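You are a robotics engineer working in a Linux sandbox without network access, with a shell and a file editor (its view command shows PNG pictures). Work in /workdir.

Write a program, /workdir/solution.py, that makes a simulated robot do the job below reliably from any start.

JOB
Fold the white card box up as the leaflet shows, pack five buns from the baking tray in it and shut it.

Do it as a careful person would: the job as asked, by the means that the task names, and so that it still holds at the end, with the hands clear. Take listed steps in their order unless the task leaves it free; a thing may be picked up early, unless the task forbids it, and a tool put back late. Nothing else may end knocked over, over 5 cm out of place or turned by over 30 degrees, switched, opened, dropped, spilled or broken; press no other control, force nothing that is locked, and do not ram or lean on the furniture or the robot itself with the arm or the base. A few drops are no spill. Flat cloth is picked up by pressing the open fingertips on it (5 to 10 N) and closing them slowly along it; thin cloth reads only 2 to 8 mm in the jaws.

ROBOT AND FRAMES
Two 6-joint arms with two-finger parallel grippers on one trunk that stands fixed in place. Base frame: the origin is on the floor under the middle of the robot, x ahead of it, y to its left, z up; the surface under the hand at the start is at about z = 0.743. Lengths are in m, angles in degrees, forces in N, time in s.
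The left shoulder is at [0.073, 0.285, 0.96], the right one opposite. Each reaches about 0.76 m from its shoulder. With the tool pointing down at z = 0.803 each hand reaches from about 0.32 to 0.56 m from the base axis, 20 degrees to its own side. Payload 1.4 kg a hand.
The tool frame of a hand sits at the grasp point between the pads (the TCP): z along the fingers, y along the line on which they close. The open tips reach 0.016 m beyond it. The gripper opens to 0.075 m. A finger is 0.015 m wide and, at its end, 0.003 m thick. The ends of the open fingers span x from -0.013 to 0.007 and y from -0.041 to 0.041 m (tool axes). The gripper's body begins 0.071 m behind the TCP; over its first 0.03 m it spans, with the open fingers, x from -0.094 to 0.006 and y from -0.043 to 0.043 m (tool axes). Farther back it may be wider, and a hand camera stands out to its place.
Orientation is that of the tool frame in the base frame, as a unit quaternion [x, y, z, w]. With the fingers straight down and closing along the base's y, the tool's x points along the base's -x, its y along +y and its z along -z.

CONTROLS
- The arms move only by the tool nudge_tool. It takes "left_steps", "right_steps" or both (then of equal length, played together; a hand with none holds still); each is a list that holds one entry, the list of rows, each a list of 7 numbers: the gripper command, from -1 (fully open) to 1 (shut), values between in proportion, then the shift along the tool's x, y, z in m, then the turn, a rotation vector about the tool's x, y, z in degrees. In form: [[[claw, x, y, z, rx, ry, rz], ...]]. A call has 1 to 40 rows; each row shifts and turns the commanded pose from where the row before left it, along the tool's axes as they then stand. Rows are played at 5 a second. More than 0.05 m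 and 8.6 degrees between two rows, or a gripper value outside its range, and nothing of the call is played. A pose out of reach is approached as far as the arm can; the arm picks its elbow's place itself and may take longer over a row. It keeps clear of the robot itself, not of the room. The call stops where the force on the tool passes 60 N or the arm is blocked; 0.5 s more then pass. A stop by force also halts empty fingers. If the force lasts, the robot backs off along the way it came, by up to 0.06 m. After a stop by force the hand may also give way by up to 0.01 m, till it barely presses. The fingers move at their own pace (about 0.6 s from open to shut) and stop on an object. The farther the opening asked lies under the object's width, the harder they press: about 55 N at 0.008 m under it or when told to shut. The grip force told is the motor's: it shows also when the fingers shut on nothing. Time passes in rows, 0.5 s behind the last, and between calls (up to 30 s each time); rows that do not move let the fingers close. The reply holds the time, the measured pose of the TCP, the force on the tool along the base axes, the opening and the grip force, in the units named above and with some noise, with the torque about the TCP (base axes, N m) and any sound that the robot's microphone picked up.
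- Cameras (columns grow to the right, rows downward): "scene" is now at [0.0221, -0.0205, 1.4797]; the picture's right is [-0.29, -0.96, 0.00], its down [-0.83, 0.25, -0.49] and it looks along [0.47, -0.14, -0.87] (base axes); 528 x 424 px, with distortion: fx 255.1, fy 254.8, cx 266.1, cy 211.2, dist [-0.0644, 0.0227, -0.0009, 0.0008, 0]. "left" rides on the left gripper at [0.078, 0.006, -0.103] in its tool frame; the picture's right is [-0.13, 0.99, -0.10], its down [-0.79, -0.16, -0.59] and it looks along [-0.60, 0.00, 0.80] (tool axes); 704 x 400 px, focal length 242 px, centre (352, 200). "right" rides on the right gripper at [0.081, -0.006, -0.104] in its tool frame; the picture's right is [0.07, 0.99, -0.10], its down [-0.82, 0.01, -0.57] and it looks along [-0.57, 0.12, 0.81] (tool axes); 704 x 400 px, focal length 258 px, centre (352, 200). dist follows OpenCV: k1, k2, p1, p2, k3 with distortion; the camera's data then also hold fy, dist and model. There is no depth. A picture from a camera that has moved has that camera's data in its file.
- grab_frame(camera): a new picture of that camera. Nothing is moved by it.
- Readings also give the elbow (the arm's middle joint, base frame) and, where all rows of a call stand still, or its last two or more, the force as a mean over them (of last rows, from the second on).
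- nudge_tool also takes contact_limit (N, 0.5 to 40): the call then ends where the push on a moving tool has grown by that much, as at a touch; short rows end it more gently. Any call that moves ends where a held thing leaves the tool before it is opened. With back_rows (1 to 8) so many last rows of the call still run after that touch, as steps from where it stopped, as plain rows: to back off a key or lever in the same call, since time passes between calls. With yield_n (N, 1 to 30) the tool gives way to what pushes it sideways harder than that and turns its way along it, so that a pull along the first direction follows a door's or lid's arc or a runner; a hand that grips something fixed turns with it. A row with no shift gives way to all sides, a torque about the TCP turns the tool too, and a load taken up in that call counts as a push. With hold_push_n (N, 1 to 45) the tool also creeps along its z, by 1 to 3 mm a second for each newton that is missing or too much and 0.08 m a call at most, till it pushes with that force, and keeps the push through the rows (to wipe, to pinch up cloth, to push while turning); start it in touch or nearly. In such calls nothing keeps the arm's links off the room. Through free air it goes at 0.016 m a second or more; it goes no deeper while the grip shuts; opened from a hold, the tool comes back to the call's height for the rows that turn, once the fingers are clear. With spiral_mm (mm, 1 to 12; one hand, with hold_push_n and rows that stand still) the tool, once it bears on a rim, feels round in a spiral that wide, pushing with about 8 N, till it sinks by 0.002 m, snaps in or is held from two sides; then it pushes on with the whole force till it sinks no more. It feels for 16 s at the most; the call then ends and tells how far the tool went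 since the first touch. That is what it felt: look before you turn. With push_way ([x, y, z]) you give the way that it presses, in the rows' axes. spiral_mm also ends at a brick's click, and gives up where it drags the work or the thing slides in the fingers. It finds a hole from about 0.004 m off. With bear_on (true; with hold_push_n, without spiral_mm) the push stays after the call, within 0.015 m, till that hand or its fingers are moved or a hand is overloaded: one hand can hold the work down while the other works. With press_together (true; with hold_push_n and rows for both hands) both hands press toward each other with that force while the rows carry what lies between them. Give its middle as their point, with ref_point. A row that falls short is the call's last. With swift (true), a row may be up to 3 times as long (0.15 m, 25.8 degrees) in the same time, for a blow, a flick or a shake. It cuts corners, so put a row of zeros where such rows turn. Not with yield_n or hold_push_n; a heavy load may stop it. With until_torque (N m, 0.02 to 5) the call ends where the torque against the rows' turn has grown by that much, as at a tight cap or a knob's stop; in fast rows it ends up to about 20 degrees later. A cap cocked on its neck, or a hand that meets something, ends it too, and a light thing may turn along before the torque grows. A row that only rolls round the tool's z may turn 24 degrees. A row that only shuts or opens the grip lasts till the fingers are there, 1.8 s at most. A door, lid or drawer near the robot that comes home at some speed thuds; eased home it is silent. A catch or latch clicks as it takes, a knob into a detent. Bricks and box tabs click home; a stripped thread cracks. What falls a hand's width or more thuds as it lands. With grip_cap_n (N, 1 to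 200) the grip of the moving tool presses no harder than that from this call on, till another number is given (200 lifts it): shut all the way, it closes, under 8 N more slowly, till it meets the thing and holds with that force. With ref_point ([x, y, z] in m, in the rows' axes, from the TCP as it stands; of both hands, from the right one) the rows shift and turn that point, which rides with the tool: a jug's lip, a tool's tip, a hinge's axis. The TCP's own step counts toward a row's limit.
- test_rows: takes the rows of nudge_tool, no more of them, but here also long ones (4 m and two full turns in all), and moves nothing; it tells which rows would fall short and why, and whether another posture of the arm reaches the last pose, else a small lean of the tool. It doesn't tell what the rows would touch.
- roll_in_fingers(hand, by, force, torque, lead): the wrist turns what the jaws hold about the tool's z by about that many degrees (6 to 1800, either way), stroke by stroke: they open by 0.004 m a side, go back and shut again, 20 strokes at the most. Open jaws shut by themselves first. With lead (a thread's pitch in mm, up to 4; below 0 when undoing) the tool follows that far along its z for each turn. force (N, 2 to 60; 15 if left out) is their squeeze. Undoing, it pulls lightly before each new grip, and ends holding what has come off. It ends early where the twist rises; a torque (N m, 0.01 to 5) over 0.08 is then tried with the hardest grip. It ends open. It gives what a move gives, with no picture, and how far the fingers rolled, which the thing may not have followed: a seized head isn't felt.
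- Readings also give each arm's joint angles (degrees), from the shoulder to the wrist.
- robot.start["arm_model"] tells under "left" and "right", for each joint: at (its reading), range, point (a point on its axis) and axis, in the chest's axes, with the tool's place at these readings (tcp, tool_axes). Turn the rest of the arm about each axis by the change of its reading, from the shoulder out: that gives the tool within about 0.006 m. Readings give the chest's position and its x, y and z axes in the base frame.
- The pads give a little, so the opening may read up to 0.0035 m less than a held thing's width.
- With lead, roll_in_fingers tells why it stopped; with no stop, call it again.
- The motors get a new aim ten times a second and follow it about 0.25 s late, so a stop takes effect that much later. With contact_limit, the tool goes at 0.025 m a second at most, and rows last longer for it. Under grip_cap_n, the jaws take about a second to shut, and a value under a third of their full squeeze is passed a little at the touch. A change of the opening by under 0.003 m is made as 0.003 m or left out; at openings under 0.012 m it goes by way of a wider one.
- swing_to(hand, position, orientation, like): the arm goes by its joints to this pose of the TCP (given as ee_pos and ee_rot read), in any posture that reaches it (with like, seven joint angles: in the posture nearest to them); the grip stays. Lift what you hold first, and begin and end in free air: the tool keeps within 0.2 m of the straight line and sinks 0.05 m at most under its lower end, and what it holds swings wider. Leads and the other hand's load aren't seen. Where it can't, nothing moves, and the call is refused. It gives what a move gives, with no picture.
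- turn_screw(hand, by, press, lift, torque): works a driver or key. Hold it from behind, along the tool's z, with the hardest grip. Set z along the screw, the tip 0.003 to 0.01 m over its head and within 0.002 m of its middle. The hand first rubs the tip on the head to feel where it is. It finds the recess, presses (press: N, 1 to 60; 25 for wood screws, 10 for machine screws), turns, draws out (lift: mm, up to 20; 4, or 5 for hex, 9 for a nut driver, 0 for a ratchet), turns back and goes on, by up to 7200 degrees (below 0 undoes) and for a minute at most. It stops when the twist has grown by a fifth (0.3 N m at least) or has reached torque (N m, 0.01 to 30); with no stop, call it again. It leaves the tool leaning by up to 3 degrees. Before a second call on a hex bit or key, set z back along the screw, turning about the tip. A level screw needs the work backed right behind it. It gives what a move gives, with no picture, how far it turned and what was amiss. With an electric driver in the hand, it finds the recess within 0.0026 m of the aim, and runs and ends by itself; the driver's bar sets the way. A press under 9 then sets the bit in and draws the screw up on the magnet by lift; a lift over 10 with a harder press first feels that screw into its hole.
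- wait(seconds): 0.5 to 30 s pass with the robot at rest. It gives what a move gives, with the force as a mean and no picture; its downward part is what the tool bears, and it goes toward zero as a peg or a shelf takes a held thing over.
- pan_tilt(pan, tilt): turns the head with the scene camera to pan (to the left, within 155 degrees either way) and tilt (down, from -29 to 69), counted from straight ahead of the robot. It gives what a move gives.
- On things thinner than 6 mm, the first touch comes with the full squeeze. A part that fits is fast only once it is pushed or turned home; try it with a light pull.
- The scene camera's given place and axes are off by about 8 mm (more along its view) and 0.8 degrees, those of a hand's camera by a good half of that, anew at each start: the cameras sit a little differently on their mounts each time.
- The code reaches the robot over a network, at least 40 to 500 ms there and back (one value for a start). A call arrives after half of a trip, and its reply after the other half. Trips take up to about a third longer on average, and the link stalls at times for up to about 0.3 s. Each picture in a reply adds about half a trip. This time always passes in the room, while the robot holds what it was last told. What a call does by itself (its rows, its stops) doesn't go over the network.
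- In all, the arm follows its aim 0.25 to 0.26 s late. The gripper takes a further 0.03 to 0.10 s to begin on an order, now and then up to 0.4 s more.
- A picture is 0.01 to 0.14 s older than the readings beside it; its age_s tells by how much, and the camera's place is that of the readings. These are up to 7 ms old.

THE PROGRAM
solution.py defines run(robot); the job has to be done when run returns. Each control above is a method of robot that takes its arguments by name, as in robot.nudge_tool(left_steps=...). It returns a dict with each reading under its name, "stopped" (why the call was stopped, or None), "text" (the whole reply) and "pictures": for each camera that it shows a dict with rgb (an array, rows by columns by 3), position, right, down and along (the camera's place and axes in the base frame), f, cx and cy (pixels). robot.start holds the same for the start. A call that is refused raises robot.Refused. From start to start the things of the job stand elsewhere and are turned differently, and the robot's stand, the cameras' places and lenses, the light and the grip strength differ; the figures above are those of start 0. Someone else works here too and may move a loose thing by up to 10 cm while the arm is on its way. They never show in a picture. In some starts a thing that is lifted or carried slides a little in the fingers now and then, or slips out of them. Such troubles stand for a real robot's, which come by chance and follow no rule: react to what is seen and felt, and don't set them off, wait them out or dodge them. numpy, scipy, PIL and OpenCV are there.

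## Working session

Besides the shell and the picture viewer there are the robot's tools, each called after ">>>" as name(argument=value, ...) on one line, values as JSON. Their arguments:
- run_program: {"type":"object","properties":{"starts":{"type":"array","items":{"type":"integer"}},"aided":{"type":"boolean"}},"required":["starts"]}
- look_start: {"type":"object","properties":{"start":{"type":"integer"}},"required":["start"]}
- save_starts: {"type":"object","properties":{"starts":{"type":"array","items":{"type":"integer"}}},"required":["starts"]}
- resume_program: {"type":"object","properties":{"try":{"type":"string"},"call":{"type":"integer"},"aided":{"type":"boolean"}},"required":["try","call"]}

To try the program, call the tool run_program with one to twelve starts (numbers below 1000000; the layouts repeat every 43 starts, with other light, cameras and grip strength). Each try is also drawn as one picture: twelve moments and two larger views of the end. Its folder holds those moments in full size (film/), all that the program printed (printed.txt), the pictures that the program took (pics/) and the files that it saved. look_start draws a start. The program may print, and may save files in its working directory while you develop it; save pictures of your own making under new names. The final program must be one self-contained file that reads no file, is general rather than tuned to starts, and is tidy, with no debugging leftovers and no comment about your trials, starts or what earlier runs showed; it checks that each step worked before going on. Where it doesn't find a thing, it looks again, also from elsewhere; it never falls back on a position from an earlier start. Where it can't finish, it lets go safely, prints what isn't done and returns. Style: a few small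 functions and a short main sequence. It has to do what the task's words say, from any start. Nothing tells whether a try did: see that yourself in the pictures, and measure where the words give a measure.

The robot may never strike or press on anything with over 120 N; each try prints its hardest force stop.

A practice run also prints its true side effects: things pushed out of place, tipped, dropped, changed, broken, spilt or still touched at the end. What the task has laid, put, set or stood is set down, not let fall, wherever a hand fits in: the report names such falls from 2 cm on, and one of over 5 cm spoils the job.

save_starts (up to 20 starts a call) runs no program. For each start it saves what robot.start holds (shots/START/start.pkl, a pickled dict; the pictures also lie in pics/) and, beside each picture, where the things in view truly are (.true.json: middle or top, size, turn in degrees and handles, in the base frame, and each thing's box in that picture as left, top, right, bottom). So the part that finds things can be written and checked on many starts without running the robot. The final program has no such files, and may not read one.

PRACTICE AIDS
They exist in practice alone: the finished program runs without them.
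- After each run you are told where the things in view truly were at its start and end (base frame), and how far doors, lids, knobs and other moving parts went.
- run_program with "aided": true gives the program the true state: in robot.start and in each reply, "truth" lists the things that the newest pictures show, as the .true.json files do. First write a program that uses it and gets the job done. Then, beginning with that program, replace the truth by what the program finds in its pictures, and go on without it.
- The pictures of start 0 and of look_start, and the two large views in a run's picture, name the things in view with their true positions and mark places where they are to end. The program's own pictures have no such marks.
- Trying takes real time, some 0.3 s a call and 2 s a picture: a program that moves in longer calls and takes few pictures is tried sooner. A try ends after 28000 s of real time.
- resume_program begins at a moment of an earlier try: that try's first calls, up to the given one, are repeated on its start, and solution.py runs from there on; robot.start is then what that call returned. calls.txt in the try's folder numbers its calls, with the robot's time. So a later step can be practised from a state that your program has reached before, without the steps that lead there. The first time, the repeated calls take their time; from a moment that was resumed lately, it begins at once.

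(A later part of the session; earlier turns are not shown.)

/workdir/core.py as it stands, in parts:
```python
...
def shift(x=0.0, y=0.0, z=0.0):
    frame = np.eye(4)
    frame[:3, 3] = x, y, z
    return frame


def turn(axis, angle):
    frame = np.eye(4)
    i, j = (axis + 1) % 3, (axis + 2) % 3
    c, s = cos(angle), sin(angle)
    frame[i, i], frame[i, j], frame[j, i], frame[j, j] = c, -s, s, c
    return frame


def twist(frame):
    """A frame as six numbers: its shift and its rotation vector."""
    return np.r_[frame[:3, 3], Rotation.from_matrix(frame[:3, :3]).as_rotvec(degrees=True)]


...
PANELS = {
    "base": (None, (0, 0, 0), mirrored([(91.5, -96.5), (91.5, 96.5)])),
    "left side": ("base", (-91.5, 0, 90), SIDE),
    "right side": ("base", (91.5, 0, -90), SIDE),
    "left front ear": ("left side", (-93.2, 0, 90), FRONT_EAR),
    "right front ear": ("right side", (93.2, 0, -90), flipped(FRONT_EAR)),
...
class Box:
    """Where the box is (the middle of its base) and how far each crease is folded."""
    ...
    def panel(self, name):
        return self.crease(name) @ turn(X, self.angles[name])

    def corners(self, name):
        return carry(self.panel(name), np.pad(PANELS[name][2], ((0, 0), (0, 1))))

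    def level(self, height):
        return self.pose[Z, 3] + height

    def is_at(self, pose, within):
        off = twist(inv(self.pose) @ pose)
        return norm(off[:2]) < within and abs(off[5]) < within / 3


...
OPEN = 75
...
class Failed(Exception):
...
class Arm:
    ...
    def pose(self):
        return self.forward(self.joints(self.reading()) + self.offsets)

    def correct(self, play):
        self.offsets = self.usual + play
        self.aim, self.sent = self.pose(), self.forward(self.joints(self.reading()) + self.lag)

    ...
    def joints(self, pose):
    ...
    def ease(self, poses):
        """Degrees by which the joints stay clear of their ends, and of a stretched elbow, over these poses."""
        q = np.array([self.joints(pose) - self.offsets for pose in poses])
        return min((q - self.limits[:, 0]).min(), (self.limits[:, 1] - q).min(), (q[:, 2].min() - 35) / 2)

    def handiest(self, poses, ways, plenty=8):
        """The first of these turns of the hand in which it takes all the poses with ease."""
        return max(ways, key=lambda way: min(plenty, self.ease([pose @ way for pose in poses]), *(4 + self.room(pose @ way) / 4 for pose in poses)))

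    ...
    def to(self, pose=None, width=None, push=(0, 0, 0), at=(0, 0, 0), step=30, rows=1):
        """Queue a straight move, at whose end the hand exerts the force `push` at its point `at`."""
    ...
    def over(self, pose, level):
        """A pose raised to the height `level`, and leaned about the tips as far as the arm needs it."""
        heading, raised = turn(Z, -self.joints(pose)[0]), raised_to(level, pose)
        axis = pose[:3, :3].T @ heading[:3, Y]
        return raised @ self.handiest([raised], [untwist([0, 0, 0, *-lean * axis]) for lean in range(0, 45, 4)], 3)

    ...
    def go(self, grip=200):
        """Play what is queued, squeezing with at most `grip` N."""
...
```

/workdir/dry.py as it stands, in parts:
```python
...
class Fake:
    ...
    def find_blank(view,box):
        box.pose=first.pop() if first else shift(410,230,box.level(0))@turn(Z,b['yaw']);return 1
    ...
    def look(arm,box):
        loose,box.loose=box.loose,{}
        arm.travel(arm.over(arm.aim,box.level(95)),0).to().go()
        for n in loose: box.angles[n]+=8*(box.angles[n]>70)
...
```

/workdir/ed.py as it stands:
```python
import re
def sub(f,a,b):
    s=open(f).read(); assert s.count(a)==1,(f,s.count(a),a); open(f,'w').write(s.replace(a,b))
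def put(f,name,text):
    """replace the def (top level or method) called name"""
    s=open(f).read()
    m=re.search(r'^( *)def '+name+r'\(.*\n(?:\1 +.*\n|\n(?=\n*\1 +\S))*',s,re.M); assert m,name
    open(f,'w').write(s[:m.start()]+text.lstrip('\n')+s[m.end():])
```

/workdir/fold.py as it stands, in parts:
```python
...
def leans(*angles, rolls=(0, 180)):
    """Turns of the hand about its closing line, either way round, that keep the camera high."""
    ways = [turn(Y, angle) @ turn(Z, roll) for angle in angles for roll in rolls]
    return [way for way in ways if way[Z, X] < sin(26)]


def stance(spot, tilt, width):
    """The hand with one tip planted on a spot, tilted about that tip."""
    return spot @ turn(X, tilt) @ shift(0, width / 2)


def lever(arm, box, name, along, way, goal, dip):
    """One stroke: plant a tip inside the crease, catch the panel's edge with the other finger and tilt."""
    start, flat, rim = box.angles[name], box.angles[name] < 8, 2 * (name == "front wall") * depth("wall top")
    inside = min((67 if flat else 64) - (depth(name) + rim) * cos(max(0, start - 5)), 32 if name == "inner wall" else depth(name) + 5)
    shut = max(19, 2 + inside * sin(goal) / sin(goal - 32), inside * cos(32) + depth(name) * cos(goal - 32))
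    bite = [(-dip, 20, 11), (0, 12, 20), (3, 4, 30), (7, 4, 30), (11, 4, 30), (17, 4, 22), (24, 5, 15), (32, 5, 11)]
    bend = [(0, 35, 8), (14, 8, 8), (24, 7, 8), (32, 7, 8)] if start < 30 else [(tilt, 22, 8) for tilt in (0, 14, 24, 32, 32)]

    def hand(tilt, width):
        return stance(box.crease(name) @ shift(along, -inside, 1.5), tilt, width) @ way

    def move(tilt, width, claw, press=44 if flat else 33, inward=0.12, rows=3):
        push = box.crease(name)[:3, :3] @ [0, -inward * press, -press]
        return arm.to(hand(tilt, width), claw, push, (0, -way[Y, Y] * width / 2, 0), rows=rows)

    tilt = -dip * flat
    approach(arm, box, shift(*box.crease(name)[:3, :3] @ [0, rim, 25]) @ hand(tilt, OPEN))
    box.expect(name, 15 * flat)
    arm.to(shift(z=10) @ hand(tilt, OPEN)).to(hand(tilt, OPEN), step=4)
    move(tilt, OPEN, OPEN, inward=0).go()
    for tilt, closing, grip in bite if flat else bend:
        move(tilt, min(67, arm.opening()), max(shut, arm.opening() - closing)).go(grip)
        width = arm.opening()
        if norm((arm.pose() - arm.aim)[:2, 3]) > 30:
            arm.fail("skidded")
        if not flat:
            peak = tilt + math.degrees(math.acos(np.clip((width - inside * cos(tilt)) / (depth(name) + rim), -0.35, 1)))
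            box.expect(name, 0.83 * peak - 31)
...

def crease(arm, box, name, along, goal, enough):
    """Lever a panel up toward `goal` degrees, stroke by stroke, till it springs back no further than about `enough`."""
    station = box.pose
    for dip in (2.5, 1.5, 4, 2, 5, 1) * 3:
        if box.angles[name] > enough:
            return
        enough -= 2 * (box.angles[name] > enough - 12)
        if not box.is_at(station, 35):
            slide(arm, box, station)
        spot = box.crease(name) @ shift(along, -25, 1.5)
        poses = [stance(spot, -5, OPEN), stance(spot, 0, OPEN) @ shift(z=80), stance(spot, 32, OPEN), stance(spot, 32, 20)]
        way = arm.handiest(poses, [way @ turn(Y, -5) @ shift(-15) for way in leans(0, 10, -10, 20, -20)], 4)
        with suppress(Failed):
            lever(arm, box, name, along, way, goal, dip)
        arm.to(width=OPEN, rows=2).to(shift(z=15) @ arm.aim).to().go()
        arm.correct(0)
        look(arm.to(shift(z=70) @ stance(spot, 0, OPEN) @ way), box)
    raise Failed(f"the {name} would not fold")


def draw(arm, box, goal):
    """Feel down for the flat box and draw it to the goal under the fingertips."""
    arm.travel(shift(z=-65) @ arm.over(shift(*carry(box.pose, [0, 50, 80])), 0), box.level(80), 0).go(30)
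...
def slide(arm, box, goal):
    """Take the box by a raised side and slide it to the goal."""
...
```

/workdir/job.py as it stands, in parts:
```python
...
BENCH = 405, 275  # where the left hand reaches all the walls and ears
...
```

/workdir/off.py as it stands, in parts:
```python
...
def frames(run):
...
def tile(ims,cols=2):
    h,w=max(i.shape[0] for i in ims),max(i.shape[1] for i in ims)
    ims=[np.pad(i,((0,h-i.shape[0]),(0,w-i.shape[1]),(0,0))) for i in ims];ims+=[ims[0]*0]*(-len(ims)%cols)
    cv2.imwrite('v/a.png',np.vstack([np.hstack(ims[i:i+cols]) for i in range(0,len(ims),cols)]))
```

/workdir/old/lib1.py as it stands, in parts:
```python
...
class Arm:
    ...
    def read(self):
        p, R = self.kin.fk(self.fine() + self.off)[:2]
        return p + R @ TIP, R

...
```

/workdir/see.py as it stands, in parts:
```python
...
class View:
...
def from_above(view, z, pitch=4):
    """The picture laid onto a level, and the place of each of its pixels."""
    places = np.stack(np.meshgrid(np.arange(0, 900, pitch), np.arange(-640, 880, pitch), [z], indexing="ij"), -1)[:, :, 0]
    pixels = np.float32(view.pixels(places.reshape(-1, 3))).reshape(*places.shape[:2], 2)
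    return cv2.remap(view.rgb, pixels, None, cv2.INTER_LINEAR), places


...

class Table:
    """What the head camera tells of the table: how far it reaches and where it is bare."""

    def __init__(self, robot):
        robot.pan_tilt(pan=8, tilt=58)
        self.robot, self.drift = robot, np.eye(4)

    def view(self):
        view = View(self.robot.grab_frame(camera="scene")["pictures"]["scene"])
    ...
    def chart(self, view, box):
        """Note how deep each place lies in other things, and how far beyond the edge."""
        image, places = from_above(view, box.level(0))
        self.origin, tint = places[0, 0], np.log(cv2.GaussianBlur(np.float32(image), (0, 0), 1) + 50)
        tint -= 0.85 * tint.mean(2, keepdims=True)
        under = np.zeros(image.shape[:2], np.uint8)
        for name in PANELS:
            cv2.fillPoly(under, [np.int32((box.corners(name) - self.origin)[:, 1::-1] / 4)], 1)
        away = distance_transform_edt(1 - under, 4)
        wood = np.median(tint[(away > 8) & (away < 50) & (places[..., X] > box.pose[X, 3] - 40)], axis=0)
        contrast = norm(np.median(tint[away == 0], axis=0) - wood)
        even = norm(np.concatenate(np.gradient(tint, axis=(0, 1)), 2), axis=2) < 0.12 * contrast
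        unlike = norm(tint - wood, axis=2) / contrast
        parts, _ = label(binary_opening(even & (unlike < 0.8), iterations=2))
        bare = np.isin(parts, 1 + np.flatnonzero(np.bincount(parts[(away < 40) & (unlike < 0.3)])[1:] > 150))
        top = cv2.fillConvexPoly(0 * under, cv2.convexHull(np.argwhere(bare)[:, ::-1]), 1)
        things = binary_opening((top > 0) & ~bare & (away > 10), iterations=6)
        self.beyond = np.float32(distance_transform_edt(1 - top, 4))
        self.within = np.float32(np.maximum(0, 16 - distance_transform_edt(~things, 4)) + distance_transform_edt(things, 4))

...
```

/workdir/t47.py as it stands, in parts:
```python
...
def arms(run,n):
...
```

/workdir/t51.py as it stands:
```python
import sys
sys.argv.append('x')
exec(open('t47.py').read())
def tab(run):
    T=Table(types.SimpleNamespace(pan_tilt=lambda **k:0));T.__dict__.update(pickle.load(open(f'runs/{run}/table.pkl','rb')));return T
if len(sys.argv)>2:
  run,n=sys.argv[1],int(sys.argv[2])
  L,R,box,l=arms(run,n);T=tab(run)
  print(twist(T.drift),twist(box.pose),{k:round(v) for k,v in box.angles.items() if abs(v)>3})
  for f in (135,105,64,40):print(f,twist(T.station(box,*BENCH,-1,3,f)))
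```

>>> run_program(starts=[46,52,70], aided=true)

```text
start 46: the program ran to its end; ended at 445 s after 380 calls; force stops 1, the hardest at 60 N; side effects: none; picture: runs/100_start46/film.png
truly, at the start (base frame, m): white card box middle [0.416, 0.175, 0.737], turned -8.0 degrees; bun middle [0.55, -0.149, 0.752], turned -165.0 degrees; white card box inside top [0.416, 0.177, 0.739], turned -8.0 degrees; bun middle [0.525, -0.237, 0.752], turned -57.0 degrees; bun middle [0.385, -0.113, 0.752], turned 35.0 degrees; bun middle [0.375, -0.187, 0.752], turned -66.0 degrees; bun middle [0.455, -0.175, 0.752], turned -95.0 degrees; baking tray middle [0.468, -0.169, 0.741], turned 68.0 degrees; white card box left front ear middle [0.284, 0.071, 0.737], turned to -0.0 degrees (shut 90.0, open 0.0); white card box inner wall middle [0.391, 0.001, 0.737], turned to 0.0 degrees (shut 90.0, open 0.0); white card box wall top middle [0.395, 0.028, 0.737], turned to -0.0 degrees (shut 90.0, open 0.0); white card box front wall middle [0.399, 0.055, 0.737], turned to -0.0 degrees (shut 90.0, open 0.0); white card box left side middle [0.301, 0.192, 0.737], turned to 0.0 degrees (shut 90.0, open 0.0); white card box right front ear middle [0.514, 0.038, 0.737], turned to -0.0 degrees (shut 90.0, open 0.0); white card box left back ear middle [0.318, 0.311, 0.737], turned to 0.0 degrees (shut 90.0, open 0.0); white card box right side middle [0.531, 0.159, 0.737], turned to 0.0 degrees (shut 90.0, open 0.0)
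truly, at the end (base frame, m): white card box middle [0.418, 0.187, 0.737], turned -9.0 degrees; bun middle [0.525, -0.237, 0.752], turned -57.0 degrees; bun middle [0.375, -0.187, 0.752], turned -66.0 degrees; white card box lid flap middle [0.47, 0.532, 0.737], turned to 0.0 degrees (shut 90.0, open 0.0); white card box lid middle [0.454, 0.422, 0.737], turned to 0.0 degrees (shut 90.0, open 0.0); white card box left lid wing middle [0.349, 0.441, 0.737], turned to 0.1 degrees (shut 90.0, open 0.0); white card box right lid wing middle [0.559, 0.41, 0.737], turned to 0.1 degrees (shut 90.0, open 0.0); white card box back wall middle [0.436, 0.307, 0.737], turned to -0.0 degrees (shut 90.0, open 0.0); white card box right back ear middle [0.551, 0.29, 0.738], turned to 0.1 degrees (shut 90.0, open 0.0); white card box right side middle [0.533, 0.17, 0.738], turned to 2.9 degrees (shut 90.0, open 0.0); clay bird middle [0.625, 0.832, 0.771], turned -177.0 degrees; thin candle middle [0.714, 0.836, 0.779], turned -87.0 degrees; ornament block middle [0.618, 0.927, 0.748], turned -87.0 degrees
truly, parts that move: white card box left front ear turns from 90 (shut) to 0 (open) degrees: -0 at the start, -0 to -0 on the way, 0 at the end; white card box inner wall turns from 90 (shut) to 0 (open) degrees: 0 at the start, 0 to 0 on the way, -0 at the end; white card box wall top turns from 90 (shut) to 0 (open) degrees: -0 at the start, -0 to -0 on the way, -0 at the end; white card box front wall turns from 90 (shut) to 0 (open) degrees: -0 at the start, -0 to -0 on the way, 0 at the end; white card box left side turns from 90 (shut) to 0 (open) degrees: 0 at the start, 0 to 14.6 on the way, 0 at the end; white card box right front ear turns from 90 (shut) to 0 (open)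 degrees: -0 at the start, -0 to 0.1 on the way, 0.1 at the end; white card box left back ear turns from 90 (shut) to 0 (open) degrees: 0 at the start, 0 to 0.5 on the way, 0.5 at the end; white card box right side turns from 90 (shut) to 0 (open) degrees: 0 at the start, 0 to 17.2 on the way, 2.9 at the end

start 52: the program ran to its end; ended at 392 s after 370 calls; force stops 0; side effects: none; picture: runs/100_start52/film.png
truly, at the start (base frame, m): white card box middle [0.345, 0.06, 0.748], turned 8.0 degrees; bun middle [0.412, -0.223, 0.764], turned 169.0 degrees; white card box inside top [0.345, 0.061, 0.749], turned 8.0 degrees; bun middle [0.418, -0.314, 0.764], turned 125.0 degrees; bun middle [0.236, -0.291, 0.764], turned 11.0 degrees; bun middle [0.312, -0.252, 0.764], turned 65.0 degrees; bun middle [0.248, -0.2, 0.764], turned -1.0 degrees; white card box left side middle [0.23, 0.044, 0.748], turned to 0.0 degrees (shut 90.0, open 0.0); baking tray middle [0.32, -0.26, 0.751], turned 81.0 degrees; white card box left front ear middle [0.247, -0.077, 0.748], turned to -0.0 degrees (shut 90.0, open 0.0); white card box front wall middle [0.361, -0.06, 0.748], turned to -0.0 degrees (shut 90.0, open 0.0); white card box wall top middle [0.365, -0.088, 0.748], turned to -0.0 degrees (shut 90.0, open 0.0); white card box inner wall middle [0.369, -0.115, 0.748], turned to 0.0 degrees (shut 90.0, open 0.0); white card box left back ear middle [0.215, 0.164, 0.748], turned to 0.0 degrees (shut 90.0, open 0.0); white card box back wall middle [0.33, 0.18, 0.748], turned to -0.0 degrees (shut 90.0, open 0.0); white card box right side middle [0.461, 0.075, 0.748], turned to 0.0 degrees (shut 90.0, open 0.0)
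truly, at the end (base frame, m): white card box middle [0.402, 0.259, 0.748], turned 10.0 degrees; bun middle [0.412, -0.223, 0.764], turned 169.0 degrees; bun middle [0.418, -0.314, 0.764], turned 125.0 degrees; bun middle [0.236, -0.291, 0.764], turned 11.0 degrees; bun middle [0.312, -0.252, 0.764], turned 65.0 degrees; white card box lid flap middle [0.341, 0.602, 0.75], turned to 7.4 degrees (shut 90.0, open 0.0); white card box lid middle [0.36, 0.493, 0.748], turned to 0.0 degrees (shut 90.0, open 0.0); white card box left lid wing middle [0.255, 0.477, 0.748], turned to 0.1 degrees (shut 90.0, open 0.0); white card box right lid wing middle [0.464, 0.515, 0.748], turned to 0.1 degrees (shut 90.0, open 0.0); white card box back wall middle [0.381, 0.379, 0.748], turned to -0.0 degrees (shut 90.0, open 0.0); white card box right back ear middle [0.495, 0.398, 0.751], turned to 0.4 degrees (shut 90.0, open 0.0); clay flower middle [0.553, 0.809, 0.775], turned -94.0 degrees; baking tray middle [0.32, -0.26, 0.751], turned 81.0 degrees; white card box right side middle [0.516, 0.28, 0.751], turned to 6.8 degrees (shut 90.0, open 0.0); ornament block middle [0.637, 0.773, 0.758], turned -94.0 degrees; clay flower middle [0.558, 0.868, 0.775], turned -94.0 degrees
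truly, parts that move: white card box left side turns from 90 (shut) to 0 (open) degrees: 0 at the start, 0 to 23.1 on the way, 6.3 at the end; white card box left front ear turns from 90 (shut) to 0 (open) degrees: -0 at the start, -0 to 0.1 on the way, 0.1 at the end; white card box front wall turns from 90 (shut) to 0 (open) degrees: -0 at the start, -0 to 0.3 on the way, 0.3 at the end; white card box wall top turns from 90 (shut) to 0 (open) degrees: -0 at the start, -0 to -0 on the way, -0 at the end; white card box inner wall turns from 90 (shut) to 0 (open) degrees: 0 at the start, 0 to 0 on the way, -0 at the end; white card box left back ear turns from 90 (shut) to 0 (open) degrees: 0 at the start, 0 to 0.2 on the way, 0.2 at the end; white card box back wall turns from 90 (shut) to 0 (open) degrees: -0 at the start, -0.1 to 0.1 on the way, -0 at the end; white card box right side turns from 90 (shut) to 0 (open) degrees: 0 at the start, 0 to 23.2 on the way, 6.8 at the end

start 70: the program ran to its end; ended at 147 s after 142 calls; force stops 0; side effects: none; picture: runs/100_start70/film.png
truly, at the start (base frame, m): white card box middle [0.477, -0.01, 0.743], turned 2.0 degrees; bun middle [0.469, -0.294, 0.76], turned 42.0 degrees; white card box inside top [0.477, -0.008, 0.745], turned 2.0 degrees; bun middle [0.545, -0.338, 0.76], turned 58.0 degrees; bun middle [0.578, -0.41, 0.76], turned -52.0 degrees; bun middle [0.549, -0.26, 0.76], turned 71.0 degrees; bun middle [0.5, -0.432, 0.76], turned -132.0 degrees; white card box left side middle [0.361, -0.015, 0.743], turned to 0.0 degrees (shut 90.0, open 0.0); white card box left back ear middle [0.356, 0.106, 0.743], turned to 0.0 degrees (shut 90.0, open 0.0); white card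 box left front ear middle [0.366, -0.137, 0.743], turned to -0.0 degrees (shut 90.0, open 0.0); white card box back wall middle [0.472, 0.111, 0.743], turned to -0.0 degrees (shut 90.0, open 0.0); white card box left lid wing middle [0.361, 0.226, 0.743], turned to 0.0 degrees (shut 90.0, open 0.0); white card box front wall middle [0.482, -0.131, 0.743], turned to -0.0 degrees (shut 90.0, open 0.0); white card box wall top middle [0.483, -0.159, 0.743], turned to -0.0 degrees (shut 90.0, open 0.0); white card box inner wall middle [0.484, -0.186, 0.743], turned to 0.0 degrees (shut 90.0, open 0.0); white card box lid middle [0.467, 0.227, 0.743], turned to 0.0 degrees (shut 90.0, open 0.0)
truly, at the end (base frame, m): white card box middle [0.48, 0.186, 0.743], turned 5.0 degrees; bun middle [0.469, -0.294, 0.76], turned 42.0 degrees; bun middle [0.545, -0.338, 0.76], turned 58.0 degrees; bun middle [0.578, -0.41, 0.76], turned -52.0 degrees; bun middle [0.549, -0.26, 0.76], turned 71.0 degrees; bun middle [0.5, -0.432, 0.76], turned -132.0 degrees; white card box lid flap middle [0.448, 0.533, 0.745], turned to 5.9 degrees (shut 90.0, open 0.0); white card box lid middle [0.458, 0.423, 0.743], turned to 0.0 degrees (shut 90.0, open 0.0); white card box left lid wing middle [0.352, 0.416, 0.743], turned to 0.5 degrees (shut 90.0, open 0.0); white card box right lid wing middle [0.563, 0.436, 0.743], turned to 0.1 degrees (shut 90.0, open 0.0); white card box back wall middle [0.469, 0.307, 0.743], turned to -0.0 degrees (shut 90.0, open 0.0); white card box right back ear middle [0.584, 0.317, 0.743], turned to 0.0 degrees (shut 90.0, open 0.0); clay flower middle [0.671, 0.732, 0.774], turned -93.0 degrees; white card box right side middle [0.595, 0.197, 0.743],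 turned to 0.0 degrees (shut 90.0, open 0.0); clay flower middle [0.674, 0.799, 0.774], turned -93.0 degrees; baking tray middle [0.525, -0.35, 0.747], turned 4.0 degrees
truly, parts that move: white card box left side turns from 90 (shut) to 0 (open) degrees: 0 at the start, 0 to 21.7 on the way, 5.2 at the end; white card box left back ear turns from 90 (shut) to 0 (open) degrees: 0 at the start, 0 to 0 on the way, 0 at the end; white card box left front ear turns from 90 (shut) to 0 (open) degrees: -0 at the start, -0 to -0 on the way, -0 at the end; white card box back wall turns from 90 (shut) to 0 (open) degrees: -0 at the start, -0.1 to -0 on the way, -0 at the end; white card box left lid wing turns from 90 (shut) to 0 (open) degrees: 0 at the start, 0 to 0.5 on the way, 0.5 at the end; white card box front wall turns from 90 (shut) to 0 (open) degrees: -0 at the start, -0 to -0 on the way, 0 at the end; white card box wall top turns from 90 (shut) to 0 (open) degrees: -0 at the start, -0 to -0 on the way, 0 at the end; white card box inner wall turns from 90 (shut) to 0 (open) degrees: 0 at the start, 0 to 0 on the way, 0 at the end
```

```bash
cd /workdir && grep @@ runs/100*/notes.txt | sed 's/runs\/100_start//; s/\/notes.txt:@@//' | cut -c1-150
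```

```text
46 Ls 6 6:3.1 5:7.6 5:9.4 0:0.0 lost 46
46 Ls 8 9:3.1 8:7.4 7:10.5 6:12.0 6:12.6 0:0.0 lost 47
46 Ls 10 11:4.1 10:7.9 9:10.3 8:11.9 8:12.8 0:0.0 lost 46
46 Ls 13 13:2.9 12:7.3 11:10.0 11:11.8 10:12.8 10:13.7 0:0.1 lost 47
46 Ls 16 15:2.4 14:7.2 14:9.3 13:11.1 12:12.3 12:13.8 11:14.6 0:0.0 lost 49
46 Ls 20 15:3.7 16:7.9 16:10.3 15:11.7 18:12.9 15:13.8 0:0.1 lost 49
46 Ls (30, -5, 2.5) the left arm was stopped on its way
46 Rs 6 5:0.0 0:0.0 lost 45
46 Rs 8 7:3.7 6:7.3 5:9.2 0:0.0 lost 45
46 Rs 10 5:-0.0 0:0.0 lost 49
46 Rs 13 15:3.3 15:7.0 14:9.5 13:11.2 13:12.4 12:13.7 12:14.1 0:0.1 lost 39
46 Rs 16 16:3.2 14:7.8 14:10.1 13:11.1 13:12.5 12:13.4 11:14.0 0:0.1 lost 40
46 Rs 20 12:0.1 0:0.0 lost 48
46 Rs 30 12:3.8 16:7.7 17:10.3 17:12.1 16:13.0 15:14.2 14:15.6 13:16.6 12:17.2 0:2.9 lost 38
46 fl 6 7:1.8 5:6.0 5:9.5 4:10.1 4:11.3 0:0.8 lost 46
46 fl (8, -5, 2.5) the left arm was stopped on its way
52 Ls 6 6:3.3 5:7.1 5:9.5 0:0.0 lost 43
52 Ls 8 10:3.5 10:7.3 9:9.7 8:11.4 7:12.6 7:13.4 6:14.1 0:0.1 lost 43
52 Ls 10 11:3.0 11:7.4 10:10.3 9:10.5 9:11.9 8:13.2 0:0.0 lost 46
52 Ls 13 12:3.3 12:7.3 11:9.7 10:11.3 10:12.9 9:14.2 8:14.7 0:0.1 lost 46
52 Ls 16 13:4.0 15:7.5 14:10.2 13:11.8 15:12.9 14:14.0 14:14.3 0:0.1 lost 44
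52 Ls 20 14:3.6 18:7.8 18:10.1 18:11.2 17:12.3 16:13.8 15:15.3 0:0.5 lost 45
52 Ls 30 13:3.9 18:8.1 16:10.8 15:12.0 13:13.8 13:15.1 12:16.3 11:18.4 11:19.2 10:20.5 9:23.1 48
52 Rs 6 20:0.2 0:0.0 lost 47
52 Rs 8 12:2.6 11:6.1 10:8.8 10:10.0 9:11.2 9:12.2 9:13.3 9:14.2 0:0.1 lost 42
52 Rs 10 10:3.7 10:7.5 9:10.0 8:11.3 8:12.7 8:13.5 7:14.6 7:15.4 7:16.7 6:17.7 0:2.8 lost 38
52 Rs 13 11:6.3 11:9.7 11:12.3 10:13.7 10:14.5 9:16.1 9:17.0 9:18.1 8:19.5 14:20.6 13:23.2 41
52 fl 6 6:4.3 4:8.0 4:9.4 0:0.6 lost 43
52 fl 8 11:4.3 9:7.9 0:0.8 lost 46
52 fl 10 9:4.0 8:8.0 7:11.9 7:12.9 5:13.7 10:15.9 10:16.3 9:18.7 9:19.5 7:22.0 8:25.0 46
70 Ls 6 5:3.9 6:7.9 5:10.3 4:11.6 5:12.7 3:14.1 0:0.0 lost 48
70 Ls 8 11:4.3 11:8.0 9:10.7 8:12.1 8:13.1 8:14.6 6:15.5 6:16.7 5:18.0 5:19.1 10:21.7 46
70 fl 6 6:3.2 5:7.8 4:10.0 4:12.0 3:12.5 2:13.9 0:0.1 lost 46
70 fl 8 8:2.7 7:7.6 7:9.7 5:11.3 5:12.8 11:15.6 10:16.2 9:16.9 8:19.4 9:19.7 5:24.1 48
```

```bash
cd /workdir && grep -B6 -E '@@ Ls (16|20) ' runs/100_start46/notes.txt | cut -c1-150; python3 - <<'E'
import pickle
log=pickle.load(open('runs/100_start46/log.pkl','rb'))
import numpy as np
k=0
for l in log[130:195]:
    if l['call']=='nudge_tool':
        T={t['name']:t for t in l.get('truth',[])}
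        s=T.get('white card box left side',{});b=T.get('white card box',{})
        print(round(l['t'],1),l['left_ee_pos'],l['left_gripper_width'],l['left_grasp_force'],l['left_force'],l['left_ft_torque'],s.get('now'),b.get('centre'),b.get('tilt'),T.get('white card box left front ear',{}).get('now'),T.get('white card box left back ear',{}).get('now'),T.get('white card box back wall',{}).get('now'))
E
```

```text
157 195s l [-115   17   -1] err [-10   2  -4   0   1   0] w 62.9/58 F[-8  2 52] g14 | 419 187 737 -9 Ls9
159 197s l [-115   17    0] err [-10   2  -4   0   2   0] w 62.9/58 F[-4  2 50] g13 | Ls11
161 198s l [-115   17    0] err [-9  2 -4  0  1  0] w 62.9/58 F[-3  2 49] g12 | Ls12
163 200s l [-114   17    1] err [-9  2 -4  0  2  0] w 62.6/58 F[-5  2 49] g12 | Ls14
165 202s l [-114   17    1] err [-9  2 -4  0  2  0] w 62.6/58 F[-6  3 51] g11 | Ls15
167 203s l [-113   17    1] err [-7  2 -4  0  1  0] w 59.2/58 F[-4  2 49] g0 |
@@ Ls 16 15:2.4 14:7.2 14:9.3 13:11.1 12:12.3 12:13.8 11:14.6 0:0.0 lost 49
--
180 219s l [-115   17   -2] err [-8  2 -4  0  2  0] w 65.6/61 F[-4  4 50] g16 | Ls8
182 221s l [-114   17   -1] err [-7  2 -4  0  2  0] w 65.6/61 F[-3  2 48] g16 | Ls10
184 222s l [-114   17   -1] err [-7  2 -4  0  2  0] w 65.3/61 F[-7  3 49] g15 | Ls12
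186 224s l [-113   16    0] err [-7  1 -4  0  2  0] w 64.6/61 F[-1  2 48] g18 | Ls13
188 226s l [-114   16    1] err [-7  1 -4  0  2  0] w 64.3/61 F[-5  3 49] g15 | Ls14
190 227s l [-111   17    1] err [-5  1 -5  0  1  0] w 60.2/61 F[-3  2 49] g0 |
@@ Ls 20 15:3.7 16:7.9 16:10.3 15:11.7 18:12.9 15:13.8 0:0.1 lost 49
170.0 [0.3091, 0.2209, 0.7503] 0.0643 12.1 [-7.0, 2.4, 50.4] [-0.42, -2.13, 0.17] 7.3 [0.418, 0.187, 0.737] 0 0.0 0.1 0.0
171.7 [0.31, 0.2196, 0.7516] 0.0643 11.3 [-5.0, 2.3, 49.6] [-0.47, -2.16, 0.15] 10.0 [0.418, 0.187, 0.737] 0 0.0 0.1 0.0
173.3 [0.3111, 0.2198, 0.7526] 0.0643 11.0 [-6.6, 1.8, 48.9] [-0.52, -2.09, 0.13] 11.8 [0.418, 0.187, 0.737] 0 0.0 0.1 0.0
174.9 [0.3117, 0.2199, 0.7532] 0.0639 10.1 [-4.3, 1.5, 46.9] [-0.53, -1.96, 0.1] 12.8 [0.418, 0.187, 0.737] 0 0.0 0.1 0.0
176.5 [0.3121, 0.2195, 0.7536] 0.0639 9.6 [-4.4, 2.0, 47.4] [-0.5, -2.05, 0.09] 13.7 [0.418, 0.187, 0.737] 0 0.0 0.1 0.0
178.1 [0.314, 0.2192, 0.7541] 0.0609 0.1 [-5.0, 1.0, 46.6] [-0.48, -1.68, 0.11] 0.1 [0.418, 0.187, 0.737] 0 0.0 0.0 0.0
181.2 [0.3214, 0.2153, 0.7748] 0.0751 0.1 [-1.0, 0.1, -0.9] [-0.07, 0.0, 0.01] 0.1 [0.418, 0.187, 0.737] 0 0.0 0.0 0.0
184.0 [0.3137, 0.2187, 0.7757] 0.0751 0.1 [-0.3, -0.9, 0.9] [-0.02, 0.04, 0.0] 0.1 [0.418, 0.187, 0.737] 0 0.0 0.0 0.0
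188.1 [0.3007, 0.2217, 0.7465] 0.0748 0.0 [3.6, 0.6, 36.8] [-0.25, 0.07, -0.14] 0.1 [0.418, 0.187, 0.737] 0 0.0 0.0 0.0
189.8 [0.304, 0.2228, 0.7461] 0.0677 1.7 [-5.4, 2.6, 50.6] [-0.61, -1.67, 0.17] 0.1 [0.418, 0.187, 0.737] 0 0.0 0.0 0.0
191.9 [0.3052, 0.2214, 0.7477] 0.0632 15.3 [-4.3, 2.0, 48.6] [-0.57, -2.03, 0.14] 2.4 [0.418, 0.187, 0.737] 0 0.0 0.0 0.0
193.5 [0.3081, 0.2203, 0.75] 0.0632 14.3 [-4.5, 2.5, 49.0] [-0.49, -2.05, 0.11] 7.2 [0.418, 0.187, 0.737] 0 0.0 0.0 0.0
195.1 [0.3096, 0.2201, 0.7511] 0.0629 13.5 [-7.8, 1.9, 52.3] [-0.53, -2.19, 0.15] 9.3 [0.419, 0.187, 0.737] 0 0.0 0.0 0.0
196.8 [0.3103, 0.2198, 0.7522] 0.0629 13.2 [-4.5, 2.0, 49.8] [-0.54, -2.1, 0.11] 11.1 [0.419, 0.187, 0.737] 0 0.0 0.0 0.0
198.4 [0.3109, 0.2195, 0.7528] 0.0629 12.5 [-3.1, 2.4, 49.2] [-0.54, -2.16, 0.1] 12.3 [0.419, 0.187, 0.737] 0 0.0 0.0 0.0
200.0 [0.3116, 0.2196, 0.7534] 0.0626 11.5 [-5.1, 2.2, 49.1] [-0.51, -2.06, 0.18] 13.8 [0.419, 0.187, 0.737] 0 0.0 0.0 0.0
201.6 [0.3123, 0.2195, 0.7542] 0.0626 10.8 [-6.1, 3.0, 51.0] [-0.58, -2.18, 0.14] 14.6 [0.419, 0.187, 0.737] 0 0.0 0.0 0.0
203.2 [0.314, 0.219, 0.7544] 0.0592 0.1 [-4.5, 2.3, 49.0] [-0.43, -1.76, 0.12] 0.0 [0.419, 0.187, 0.737] 0 0.0 0.1 0.0
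206.3 [0.3161, 0.2154, 0.7751] 0.0751 0.0 [0.3, -0.2, -0.9] [-0.03, 0.04, -0.02] 0.0 [0.419, 0.187, 0.737] 0 0.0 0.1 0.0
209.3 [0.3068, 0.2178, 0.7761] 0.0751 0.1 [-0.5, -1.0, 1.0] [0.02, 0.03, 0.01] 0.0 [0.419, 0.187, 0.737] 0 0.0 0.1 0.0
213.4 [0.3027, 0.2208, 0.7464] 0.0748 0.1 [1.1, -0.1, 36.4] [-0.17, -0.22, 0.01] 0.0 [0.419, 0.187, 0.737] 0 0.0 0.1 0.0
215.1 [0.3065, 0.2213, 0.746] 0.0663 3.0 [-8.0, 0.9, 49.9] [-0.65, -2.09, 0.15] 0.0 [0.419, 0.187, 0.737] 0 0.0 0.1 0.0
216.7 [0.3069, 0.2196, 0.7484] 0.066 14.9 [-2.4, 1.8, 47.3] [-0.51, -2.22, 0.15] 3.7 [0.419, 0.187, 0.737] 0 0.0 0.1 0.0
219.1 [0.31, 0.2189, 0.7505] 0.0656 16.3 [-4.5, 3.7, 49.9] [-0.54, -2.2, 0.04] 7.9 [0.419, 0.187, 0.737] 0 -0.0 0.0 0.0
220.8 [0.3113, 0.2189, 0.7519] 0.0656 16.4 [-3.4, 2.2, 47.5] [-0.61, -2.08, 0.27] 10.3 [0.419, 0.187, 0.737] 0 -0.0 0.0 0.0
222.5 [0.3118, 0.2185, 0.7523] 0.0653 15.4 [-6.7, 2.6, 49.1] [-0.68, -2.12, 0.27] 11.7 [0.419, 0.187, 0.737] 0 -0.0 0.0 0.0
224.1 [0.3124, 0.2183, 0.753] 0.0646 18.2 [-1.1, 1.9, 47.9] [-0.37, -2.03, 0.2] 12.9 [0.419, 0.187, 0.737] 0 -0.0 0.0 0.0
225.8 [0.3126, 0.2182, 0.7538] 0.0643 15.4 [-4.7, 3.4, 49.1] [-0.51, -1.95, 0.11] 13.8 [0.419, 0.187, 0.737] 0 -0.0 0.0 0.0
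227.4 [0.3151, 0.2179, 0.7537] 0.0602 0.0 [-3.2, 1.9, 49.4] [-0.51, -1.79, 0.14] 0.1 [0.419, 0.187, 0.737] 0 -0.0 0.0 0.0
230.4 [0.3196, 0.2146, 0.7735] 0.0751 0.0 [1.1, 0.6, -1.4] [-0.06, 0.05, 0.01] 0.1 [0.419, 0.187, 0.737] 0 -0.0 0.0 0.0
233.2 [0.3127, 0.2168, 0.7736] 0.0751 0.1 [-0.9, 0.6, 1.1] [-0.02, 0.02, -0.01] 0.1 [0.419, 0.187, 0.737] 0 -0.0 0.0 0.0
```

```bash
cd /workdir && python3 - <<'E'
from ed import *
sub('fold.py','def lever(arm, box, name, along, way, goal, dip):','def lever(arm, box, name, along, way, goal, dip, squeeze, slant):')
sub('fold.py','''bite = [(-dip, 20, 11), (0, 12, 20), (3, 4, 30), (7, 4, 30), (11, 4, 30), (17, 4, 22), (24, 5, 15), (32, 5, 11)]''',
 '''bite = [(-dip, 20, 11), (0, 12, 15), *[(tilt, 5, squeeze) for tilt in (3, 7, 11, 17)], (24, 5, 15), (32, 5, 11)]''')
sub('fold.py','press=44 if flat else 33, inward=0.12, rows=3','press=49 if flat else 33, inward=slant, rows=3')
sub('fold.py','move(tilt, OPEN, OPEN, inward=0).go()','move(tilt, OPEN, OPEN, 36, 0).go()')
put('fold.py','crease','''
def crease(arm, box, name, along, goal, enough):
    """Lever a panel up toward `goal` degrees, stroke by stroke, till it springs back no further than about `enough`.
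    The push is slanted more against an edge that slips off the finger, and less where the box skids."""
    station, slant = box.pose, 0.09
    for dip, squeeze in ((2.5, 16), (2, 24), (3.5, 13), (1.5, 30), (3, 20)) * 4:
        if box.angles[name] > enough:
            return
        enough -= 2 * (box.angles[name] > enough - 12)
        if not box.is_at(station, 35):
            slide(arm, box, station)
        before, spot = box.pose, box.crease(name) @ shift(along, -25, 1.5)
        poses = [stance(spot, -5, OPEN), stance(spot, 0, OPEN) @ shift(z=80), stance(spot, 32, OPEN), stance(spot, 32, 20)]
        way = arm.handiest(poses, [way @ turn(Y, -5) @ shift(-15) for way in leans(0, 10, -10, 20, -20)], 4)
        with suppress(Failed):
            lever(arm, box, name, along, way, goal, dip, squeeze, slant)
        arm.to(width=OPEN, rows=2).to(shift(z=15) @ arm.aim).to().go()
        arm.correct(0)
        look(arm.to(arm.over(shift(z=70) @ stance(spot, 0, OPEN) @ way, 0)), box)
        slant = min(slant + (0.05 if box.is_at(before, 20) else -0.06), 0.3 if box.angles[name] < 8 else 0.1)
    raise Failed(f"the {name} would not fold")
''')
E
cat > t52.py <<'E'
exec(open('off.py').read())
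import glob
ims=[]
for run in sys.argv[1:]:
    F=[f for f in frames(run)]
    k=next(i for i,f in enumerate(F) if f[1]=='left')
    box=Box(np.eye(4));view=View(F[k-1][3]);find_blank(view,box)
    image, places = from_above(view, box.level(0))
    origin, tint = places[0, 0], np.log(cv2.GaussianBlur(np.float32(image), (0, 0), 1) + 50)
    tint -= 0.85 * tint.mean(2, keepdims=True)
    under = np.zeros(image.shape[:2], np.uint8)
    for name in PANELS:
        cv2.fillPoly(under, [np.int32((box.corners(name) - origin)[:, 1::-1] / 4)], 1)
    away = distance_transform_edt(1 - under, 4)
    wood = np.median(tint[(away > 8) & (away < 50) & (places[..., X] > box.pose[X, 3] - 40)], axis=0)
    contrast = norm(np.median(tint[away == 0], axis=0) - wood)
    g = norm(np.concatenate(np.gradient(tint, axis=(0, 1)), 2), axis=2)/contrast
    unlike = norm(tint - wood, axis=2) / contrast
    im=cv2.applyColorMap(np.uint8(np.clip(unlike,0,1)*255),cv2.COLORMAP_JET);im[g>.12]=0
    ims.append(np.ascontiguousarray(im[25:215,30:370][::-1,::-1]));print(run,contrast)
tile(ims,3)
E
python3 t52.py 094_start70 094_start43 094_start63 094_start57 094_start80 094_start52
```

```text
094_start70 0.42272463
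094_start43 0.25187856
094_start63 0.47906783
094_start57 0.28088608
094_start80 0.22087035
094_start52 0.32720244
```

View /workdir/v/a.png

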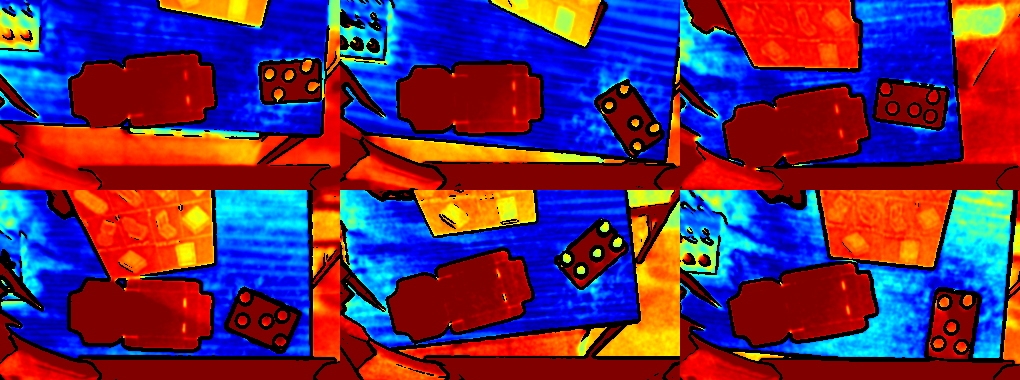

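```bash
cd /workdir && cat > t53.py <<'E'
exec(open('off.py').read())
import glob,inspect,os
src=open('see.py').read();i=src.index('class Table');exec(src[i:].replace('class Table','class T2').replace('unlike < 0.8','unlike < 0.56'))
ims=[]
for d in sorted(glob.glob('runs/08[48]_*')+glob.glob('runs/09[245]_*')):
    run=d[5:]
    try:
        F=[f for f in frames(run)];k=next(i for i,f in enumerate(F) if f[1]=='left')
    except Exception as e: continue
    if k==0: continue
    box=Box(np.eye(4));v=View(F[k-1][3]);find_blank(v,box);S=[]
    for C in (Table,T2):
        T=C(types.SimpleNamespace(pan_tilt=lambda **k:0));T.chart(v,box)
        S.append([twist(T.station(box,*BENCH,-1,3,f))[[0,1,5]] for f in (135,64)])
    if abs(np.subtract(*S)).max()>9:
        print(run,np.array(S[0]).ravel(),np.array(S[1]).ravel())
        im,pl=from_above(v,box.level(0));im=np.ascontiguousarray(im[...,::-1])
        im[T.within>19]=im[T.within>19]//2+np.uint8([127,0,0]);im[T.beyond>0]//=2
        im=np.ascontiguousarray(im[25:215,30:370][::-1,::-1]);cv2.putText(im,run,(2,14),0,.5,(0,255,255),2);ims.append(im)
tile(ims,3)
E
time python3 t53.py
```

```text
094_start70 [495. 219.  -4. 495. 219.  -4.] [471. 251.  -4. 417. 275.  -1.]
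095_start70 [489. 235.  -4. 489. 235.  -4.] [471. 259.  -4. 411. 275.  -1.]
real	1m19.451s
user	1m31.048s
sys	0m2.454s
```

View /workdir/v/a.png

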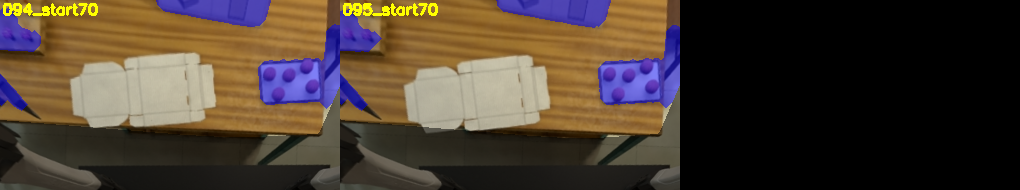

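```bash
cd /workdir && python3 - <<'E'
from ed import *
sub('see.py','unlike < 0.8','unlike < 0.56')
E
grep -n -B8 -A3 'TEST' runs/094_start63/notes.txt | cut -c1-140; cat > t54.py <<'E'
import sys
exec(open('t51.py').read())
run='094_start63'
import re
n=int(re.findall(r'\n(\d+) \d+s[^\n]*\n *look[^\n]*\n *TEST',open(f'runs/{run}/notes.txt').read())[0])+1
L,R,box,l=arms(run,n);T=tab(run)
print(twist(box.pose),box.angles['right side'])
goal=T.station(box,*BENCH,-1,3,135);print(twist(goal))
for lean in (0,15,-15):
  for w in leans(lean):
    for along in (0,45,-45):
        name='right side'
        h=inv(box.pose) @ box.panel(name) @ shift(along, 32) @ turn(X, -90) @ turn(X, (90 - box.angles[name]) / 2) @ w
        print(lean,round(w[1,1]),along,[round(L.ease([p@h])) for p in (box.pose, goal, shift(z=50) @ box.pose, shift(z=50) @ goal)],L.joints(box.pose@h))
E
python3 t54.py
```

```text
95-185 188s l [67 44  1] err [-20  -1 -11  -1   4   0] w 22.4/21 F[ 1  0 25] g0 | Rs114
96-187 189s l [65 44  0] err [-13  -1  -7  -1   2   0] w 19.0/19 F[-2 -3 26] g0 | Rs120
97-189 194s l [109  47   8] err [ 4  2  3  0 -1  0] w 75.1/75 | Rs65
98-191 195s l [109  48  21] err [3 3 1 0 0 0] w 75.1/75 |
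99-193 197s l [110 114  96] err [-2 -2  1  0  0  0] w 75.1/75 |
100-196 199s l [41 53 95] err [-2 -2  0  0  0  0] w 75.1/75 |
101-    look 0.86 pose err [-5.3  0.1  3.  -1.8] off [0.  0.  0.  0.3 0.1 0. ]
102-199 208s l [100 -44  30] err [-5  1  1  0  2  0] w 2.4/0 | 344 285 732 9 Rs75
103:   TEST left hand would fall short: row 15 (row 15: joint 4 at its end (1 is at the shoulder); short by 0.005 m and 0.0 degrees; no clea
104-  ?? fail left has no room for its work ['attempt', 'raise_the_sides', 'slide', 'go']
105-!! FAILED the left arm has no room for its work ['raise_the_sides:1063', 'slide:793', 'go:279', '_fail:1389', 'fail:162']
106-202 210s r [-192 -765  224] err [0 0 0 0 0 0] w 75.1/75 |Traceback (most recent call last):
  File "/workdir/t54.py", line 5, in <module>
    n=int(re.findall(r'\n(\d+) \d+s[^\n]*\n *look[^\n]*\n *TEST',open(f'runs/{run}/notes.txt').read())[0])+1
          ~~~~~~~~~~~~~~~~~~~~~~~~~~~~~~~~~~~~~~~~~~~~~~~~~~~~~~~~~~~~~~~~~~~~~~~~~~~~~~~~~~~~~~~~~~~~^^^
IndexError: list index out of range
```

```bash
cd /workdir && sed -i 's/^n=int.*/n=197/' t54.py && python3 t54.py; sed -n 106,125p runs/094_start63/notes.txt | cut -c1-120
```

```text
[338.8 284.2 735.    0.    0.    7.8] 65.2392395588794
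[405. 283. 735.   0.   0.  -1.]
0 1 0 [21, 3, 16, -3] [  5.6  52.2  77.7  62.2  87.1 -76.9]
0 1 45 [19, 0, 14, -10] [ 11.2  54.9  72.4  64.4  86.  -71.4]
0 1 -45 [23, 5, 17, -2] [ -0.2  50.5  80.9  60.9  88.4 -82.6]
0 -1 0 [24, 4, 18, -2] [-5.9 49.8 82.3 60.3 89.6 91.8]
0 -1 45 [20, 5, 17, -2] [ 0.  50.5 80.8 60.9 88.3 97.7]
0 -1 -45 [24, 2, 18, -5] [-12.   49.9  82.   60.5  90.9  86. ]
15 1 0 [19, 0, 12, -7] [ 11.4  57.5  72.   67.1 100.1 -70.9]
15 1 45 [14, -11, 6, -15] [ 16.6  61.9  63.3  72.2  98.6 -65.9]
15 1 -45 [22, 5, 15, -1] [  5.8  54.4  78.1  63.1 101.7 -76.4]
15 -1 0 [19, 4, 13, -5] [  0.5  51.   78.9  64.6 103.1  98.4]
15 -1 45 [13, 1, 10, -10] [  6.3  53.3  74.5  67.8 101.6 104.1]
15 -1 -45 [23, 4, 16, -3] [ -5.4  49.7  81.2  62.1 104.5  92.4]
-15 1 0 [23, 4, 18, -3] [ -0.7  49.5  81.3  59.6  73.6 -82.8]
-15 1 45 [22, 4, 19, -2] [  5.1  50.7  79.1  58.9  72.6 -76.8]
-15 1 -45 [23, 3, 17, -6] [ -6.7  49.3  81.8  61.   74.8 -88.9]
-15 -1 0 [24, 3, 20, -2] [-12.1  51.5  83.5  58.4  76.   85.7]
-15 -1 45 [25, 6, 22, 2] [-6.  50.9 84.7 56.4 74.6 91.8]
-15 -1 -45 [23, -2, 17, -15] [-18.1  53.   80.6  61.2  77.4  79.7]
202 210s r [-192 -765  224] err [0 0 0 0 0 0] w 75.1/75 |
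204 212s r [-193 -763  276] err [-1  2  1  0  0  0] w 75.1/75 |
206 213s l [102 -42  31] err [2 1 1 0 0 0] w 22.4/22 | Rs65
208 215s l [101 -42  79] err [-2  1 -2  0  0  0] w 22.4/22 | 343 284 732 9
210 216s r [-196 -762  225] err [-2  3  0  0  0  0] w 75.1/75 |
212 221s l [-61 225 225] err [-3 -1  0  0  0  0] w 74.8/75 |
214 222s r [-194 -766  225] err [ 1 -1  0  1  0  0] w 75.1/75 |
217 225s l [-33  46 120] err [1 1 0 0 0 0] w 74.8/75 |
219 226s l [-34  45 119] err [ 1  0 -1  0  0 -1] w 74.8/75 |
    look 0.85 pose err [-2.8  2.   3.  -1.8] off [0.  0.  0.  0.  0.1 0. ]
222 233s l [100 -44  30] err [-5  1  1  0  1  1] w 2.4/0 | 344 284 732 9 Rs76
  ?? fail left can't reach its work ['attempt', 'raise_the_sides', 'slide', 'to']
!! FAILED the left arm can't reach its work ['raise_the_sides:1063', 'slide:793', 'to:244', '_fail:1389', 'fail:162']
224 235s r [-188 -769  225] err [0 0 0 0 0 0] w 75.1/75 |
226 237s r [-190 -771  276] err [-2 -2  0  0  0  0] w 75.1/75 |
228 238s l [ 99 -42  29] err [-1  2 -1  0  0  0] w 22.4/22 | Rs65
230 240s l [101 -43  79] err [ 2  0  0  0 -1  0] w 22.4/22 | 343 284 732 9
232 242s r [-190 -770  222] err [-2 -2 -3  0  0  0] w 75.1/75 |
234 246s l [-63 222 220] err [-1 -2 -5  0  0  0] w 75.1/75 |
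236 247s r [-188 -768  227] err [1 0 2 0 0 0] w 75.1/75 |
```

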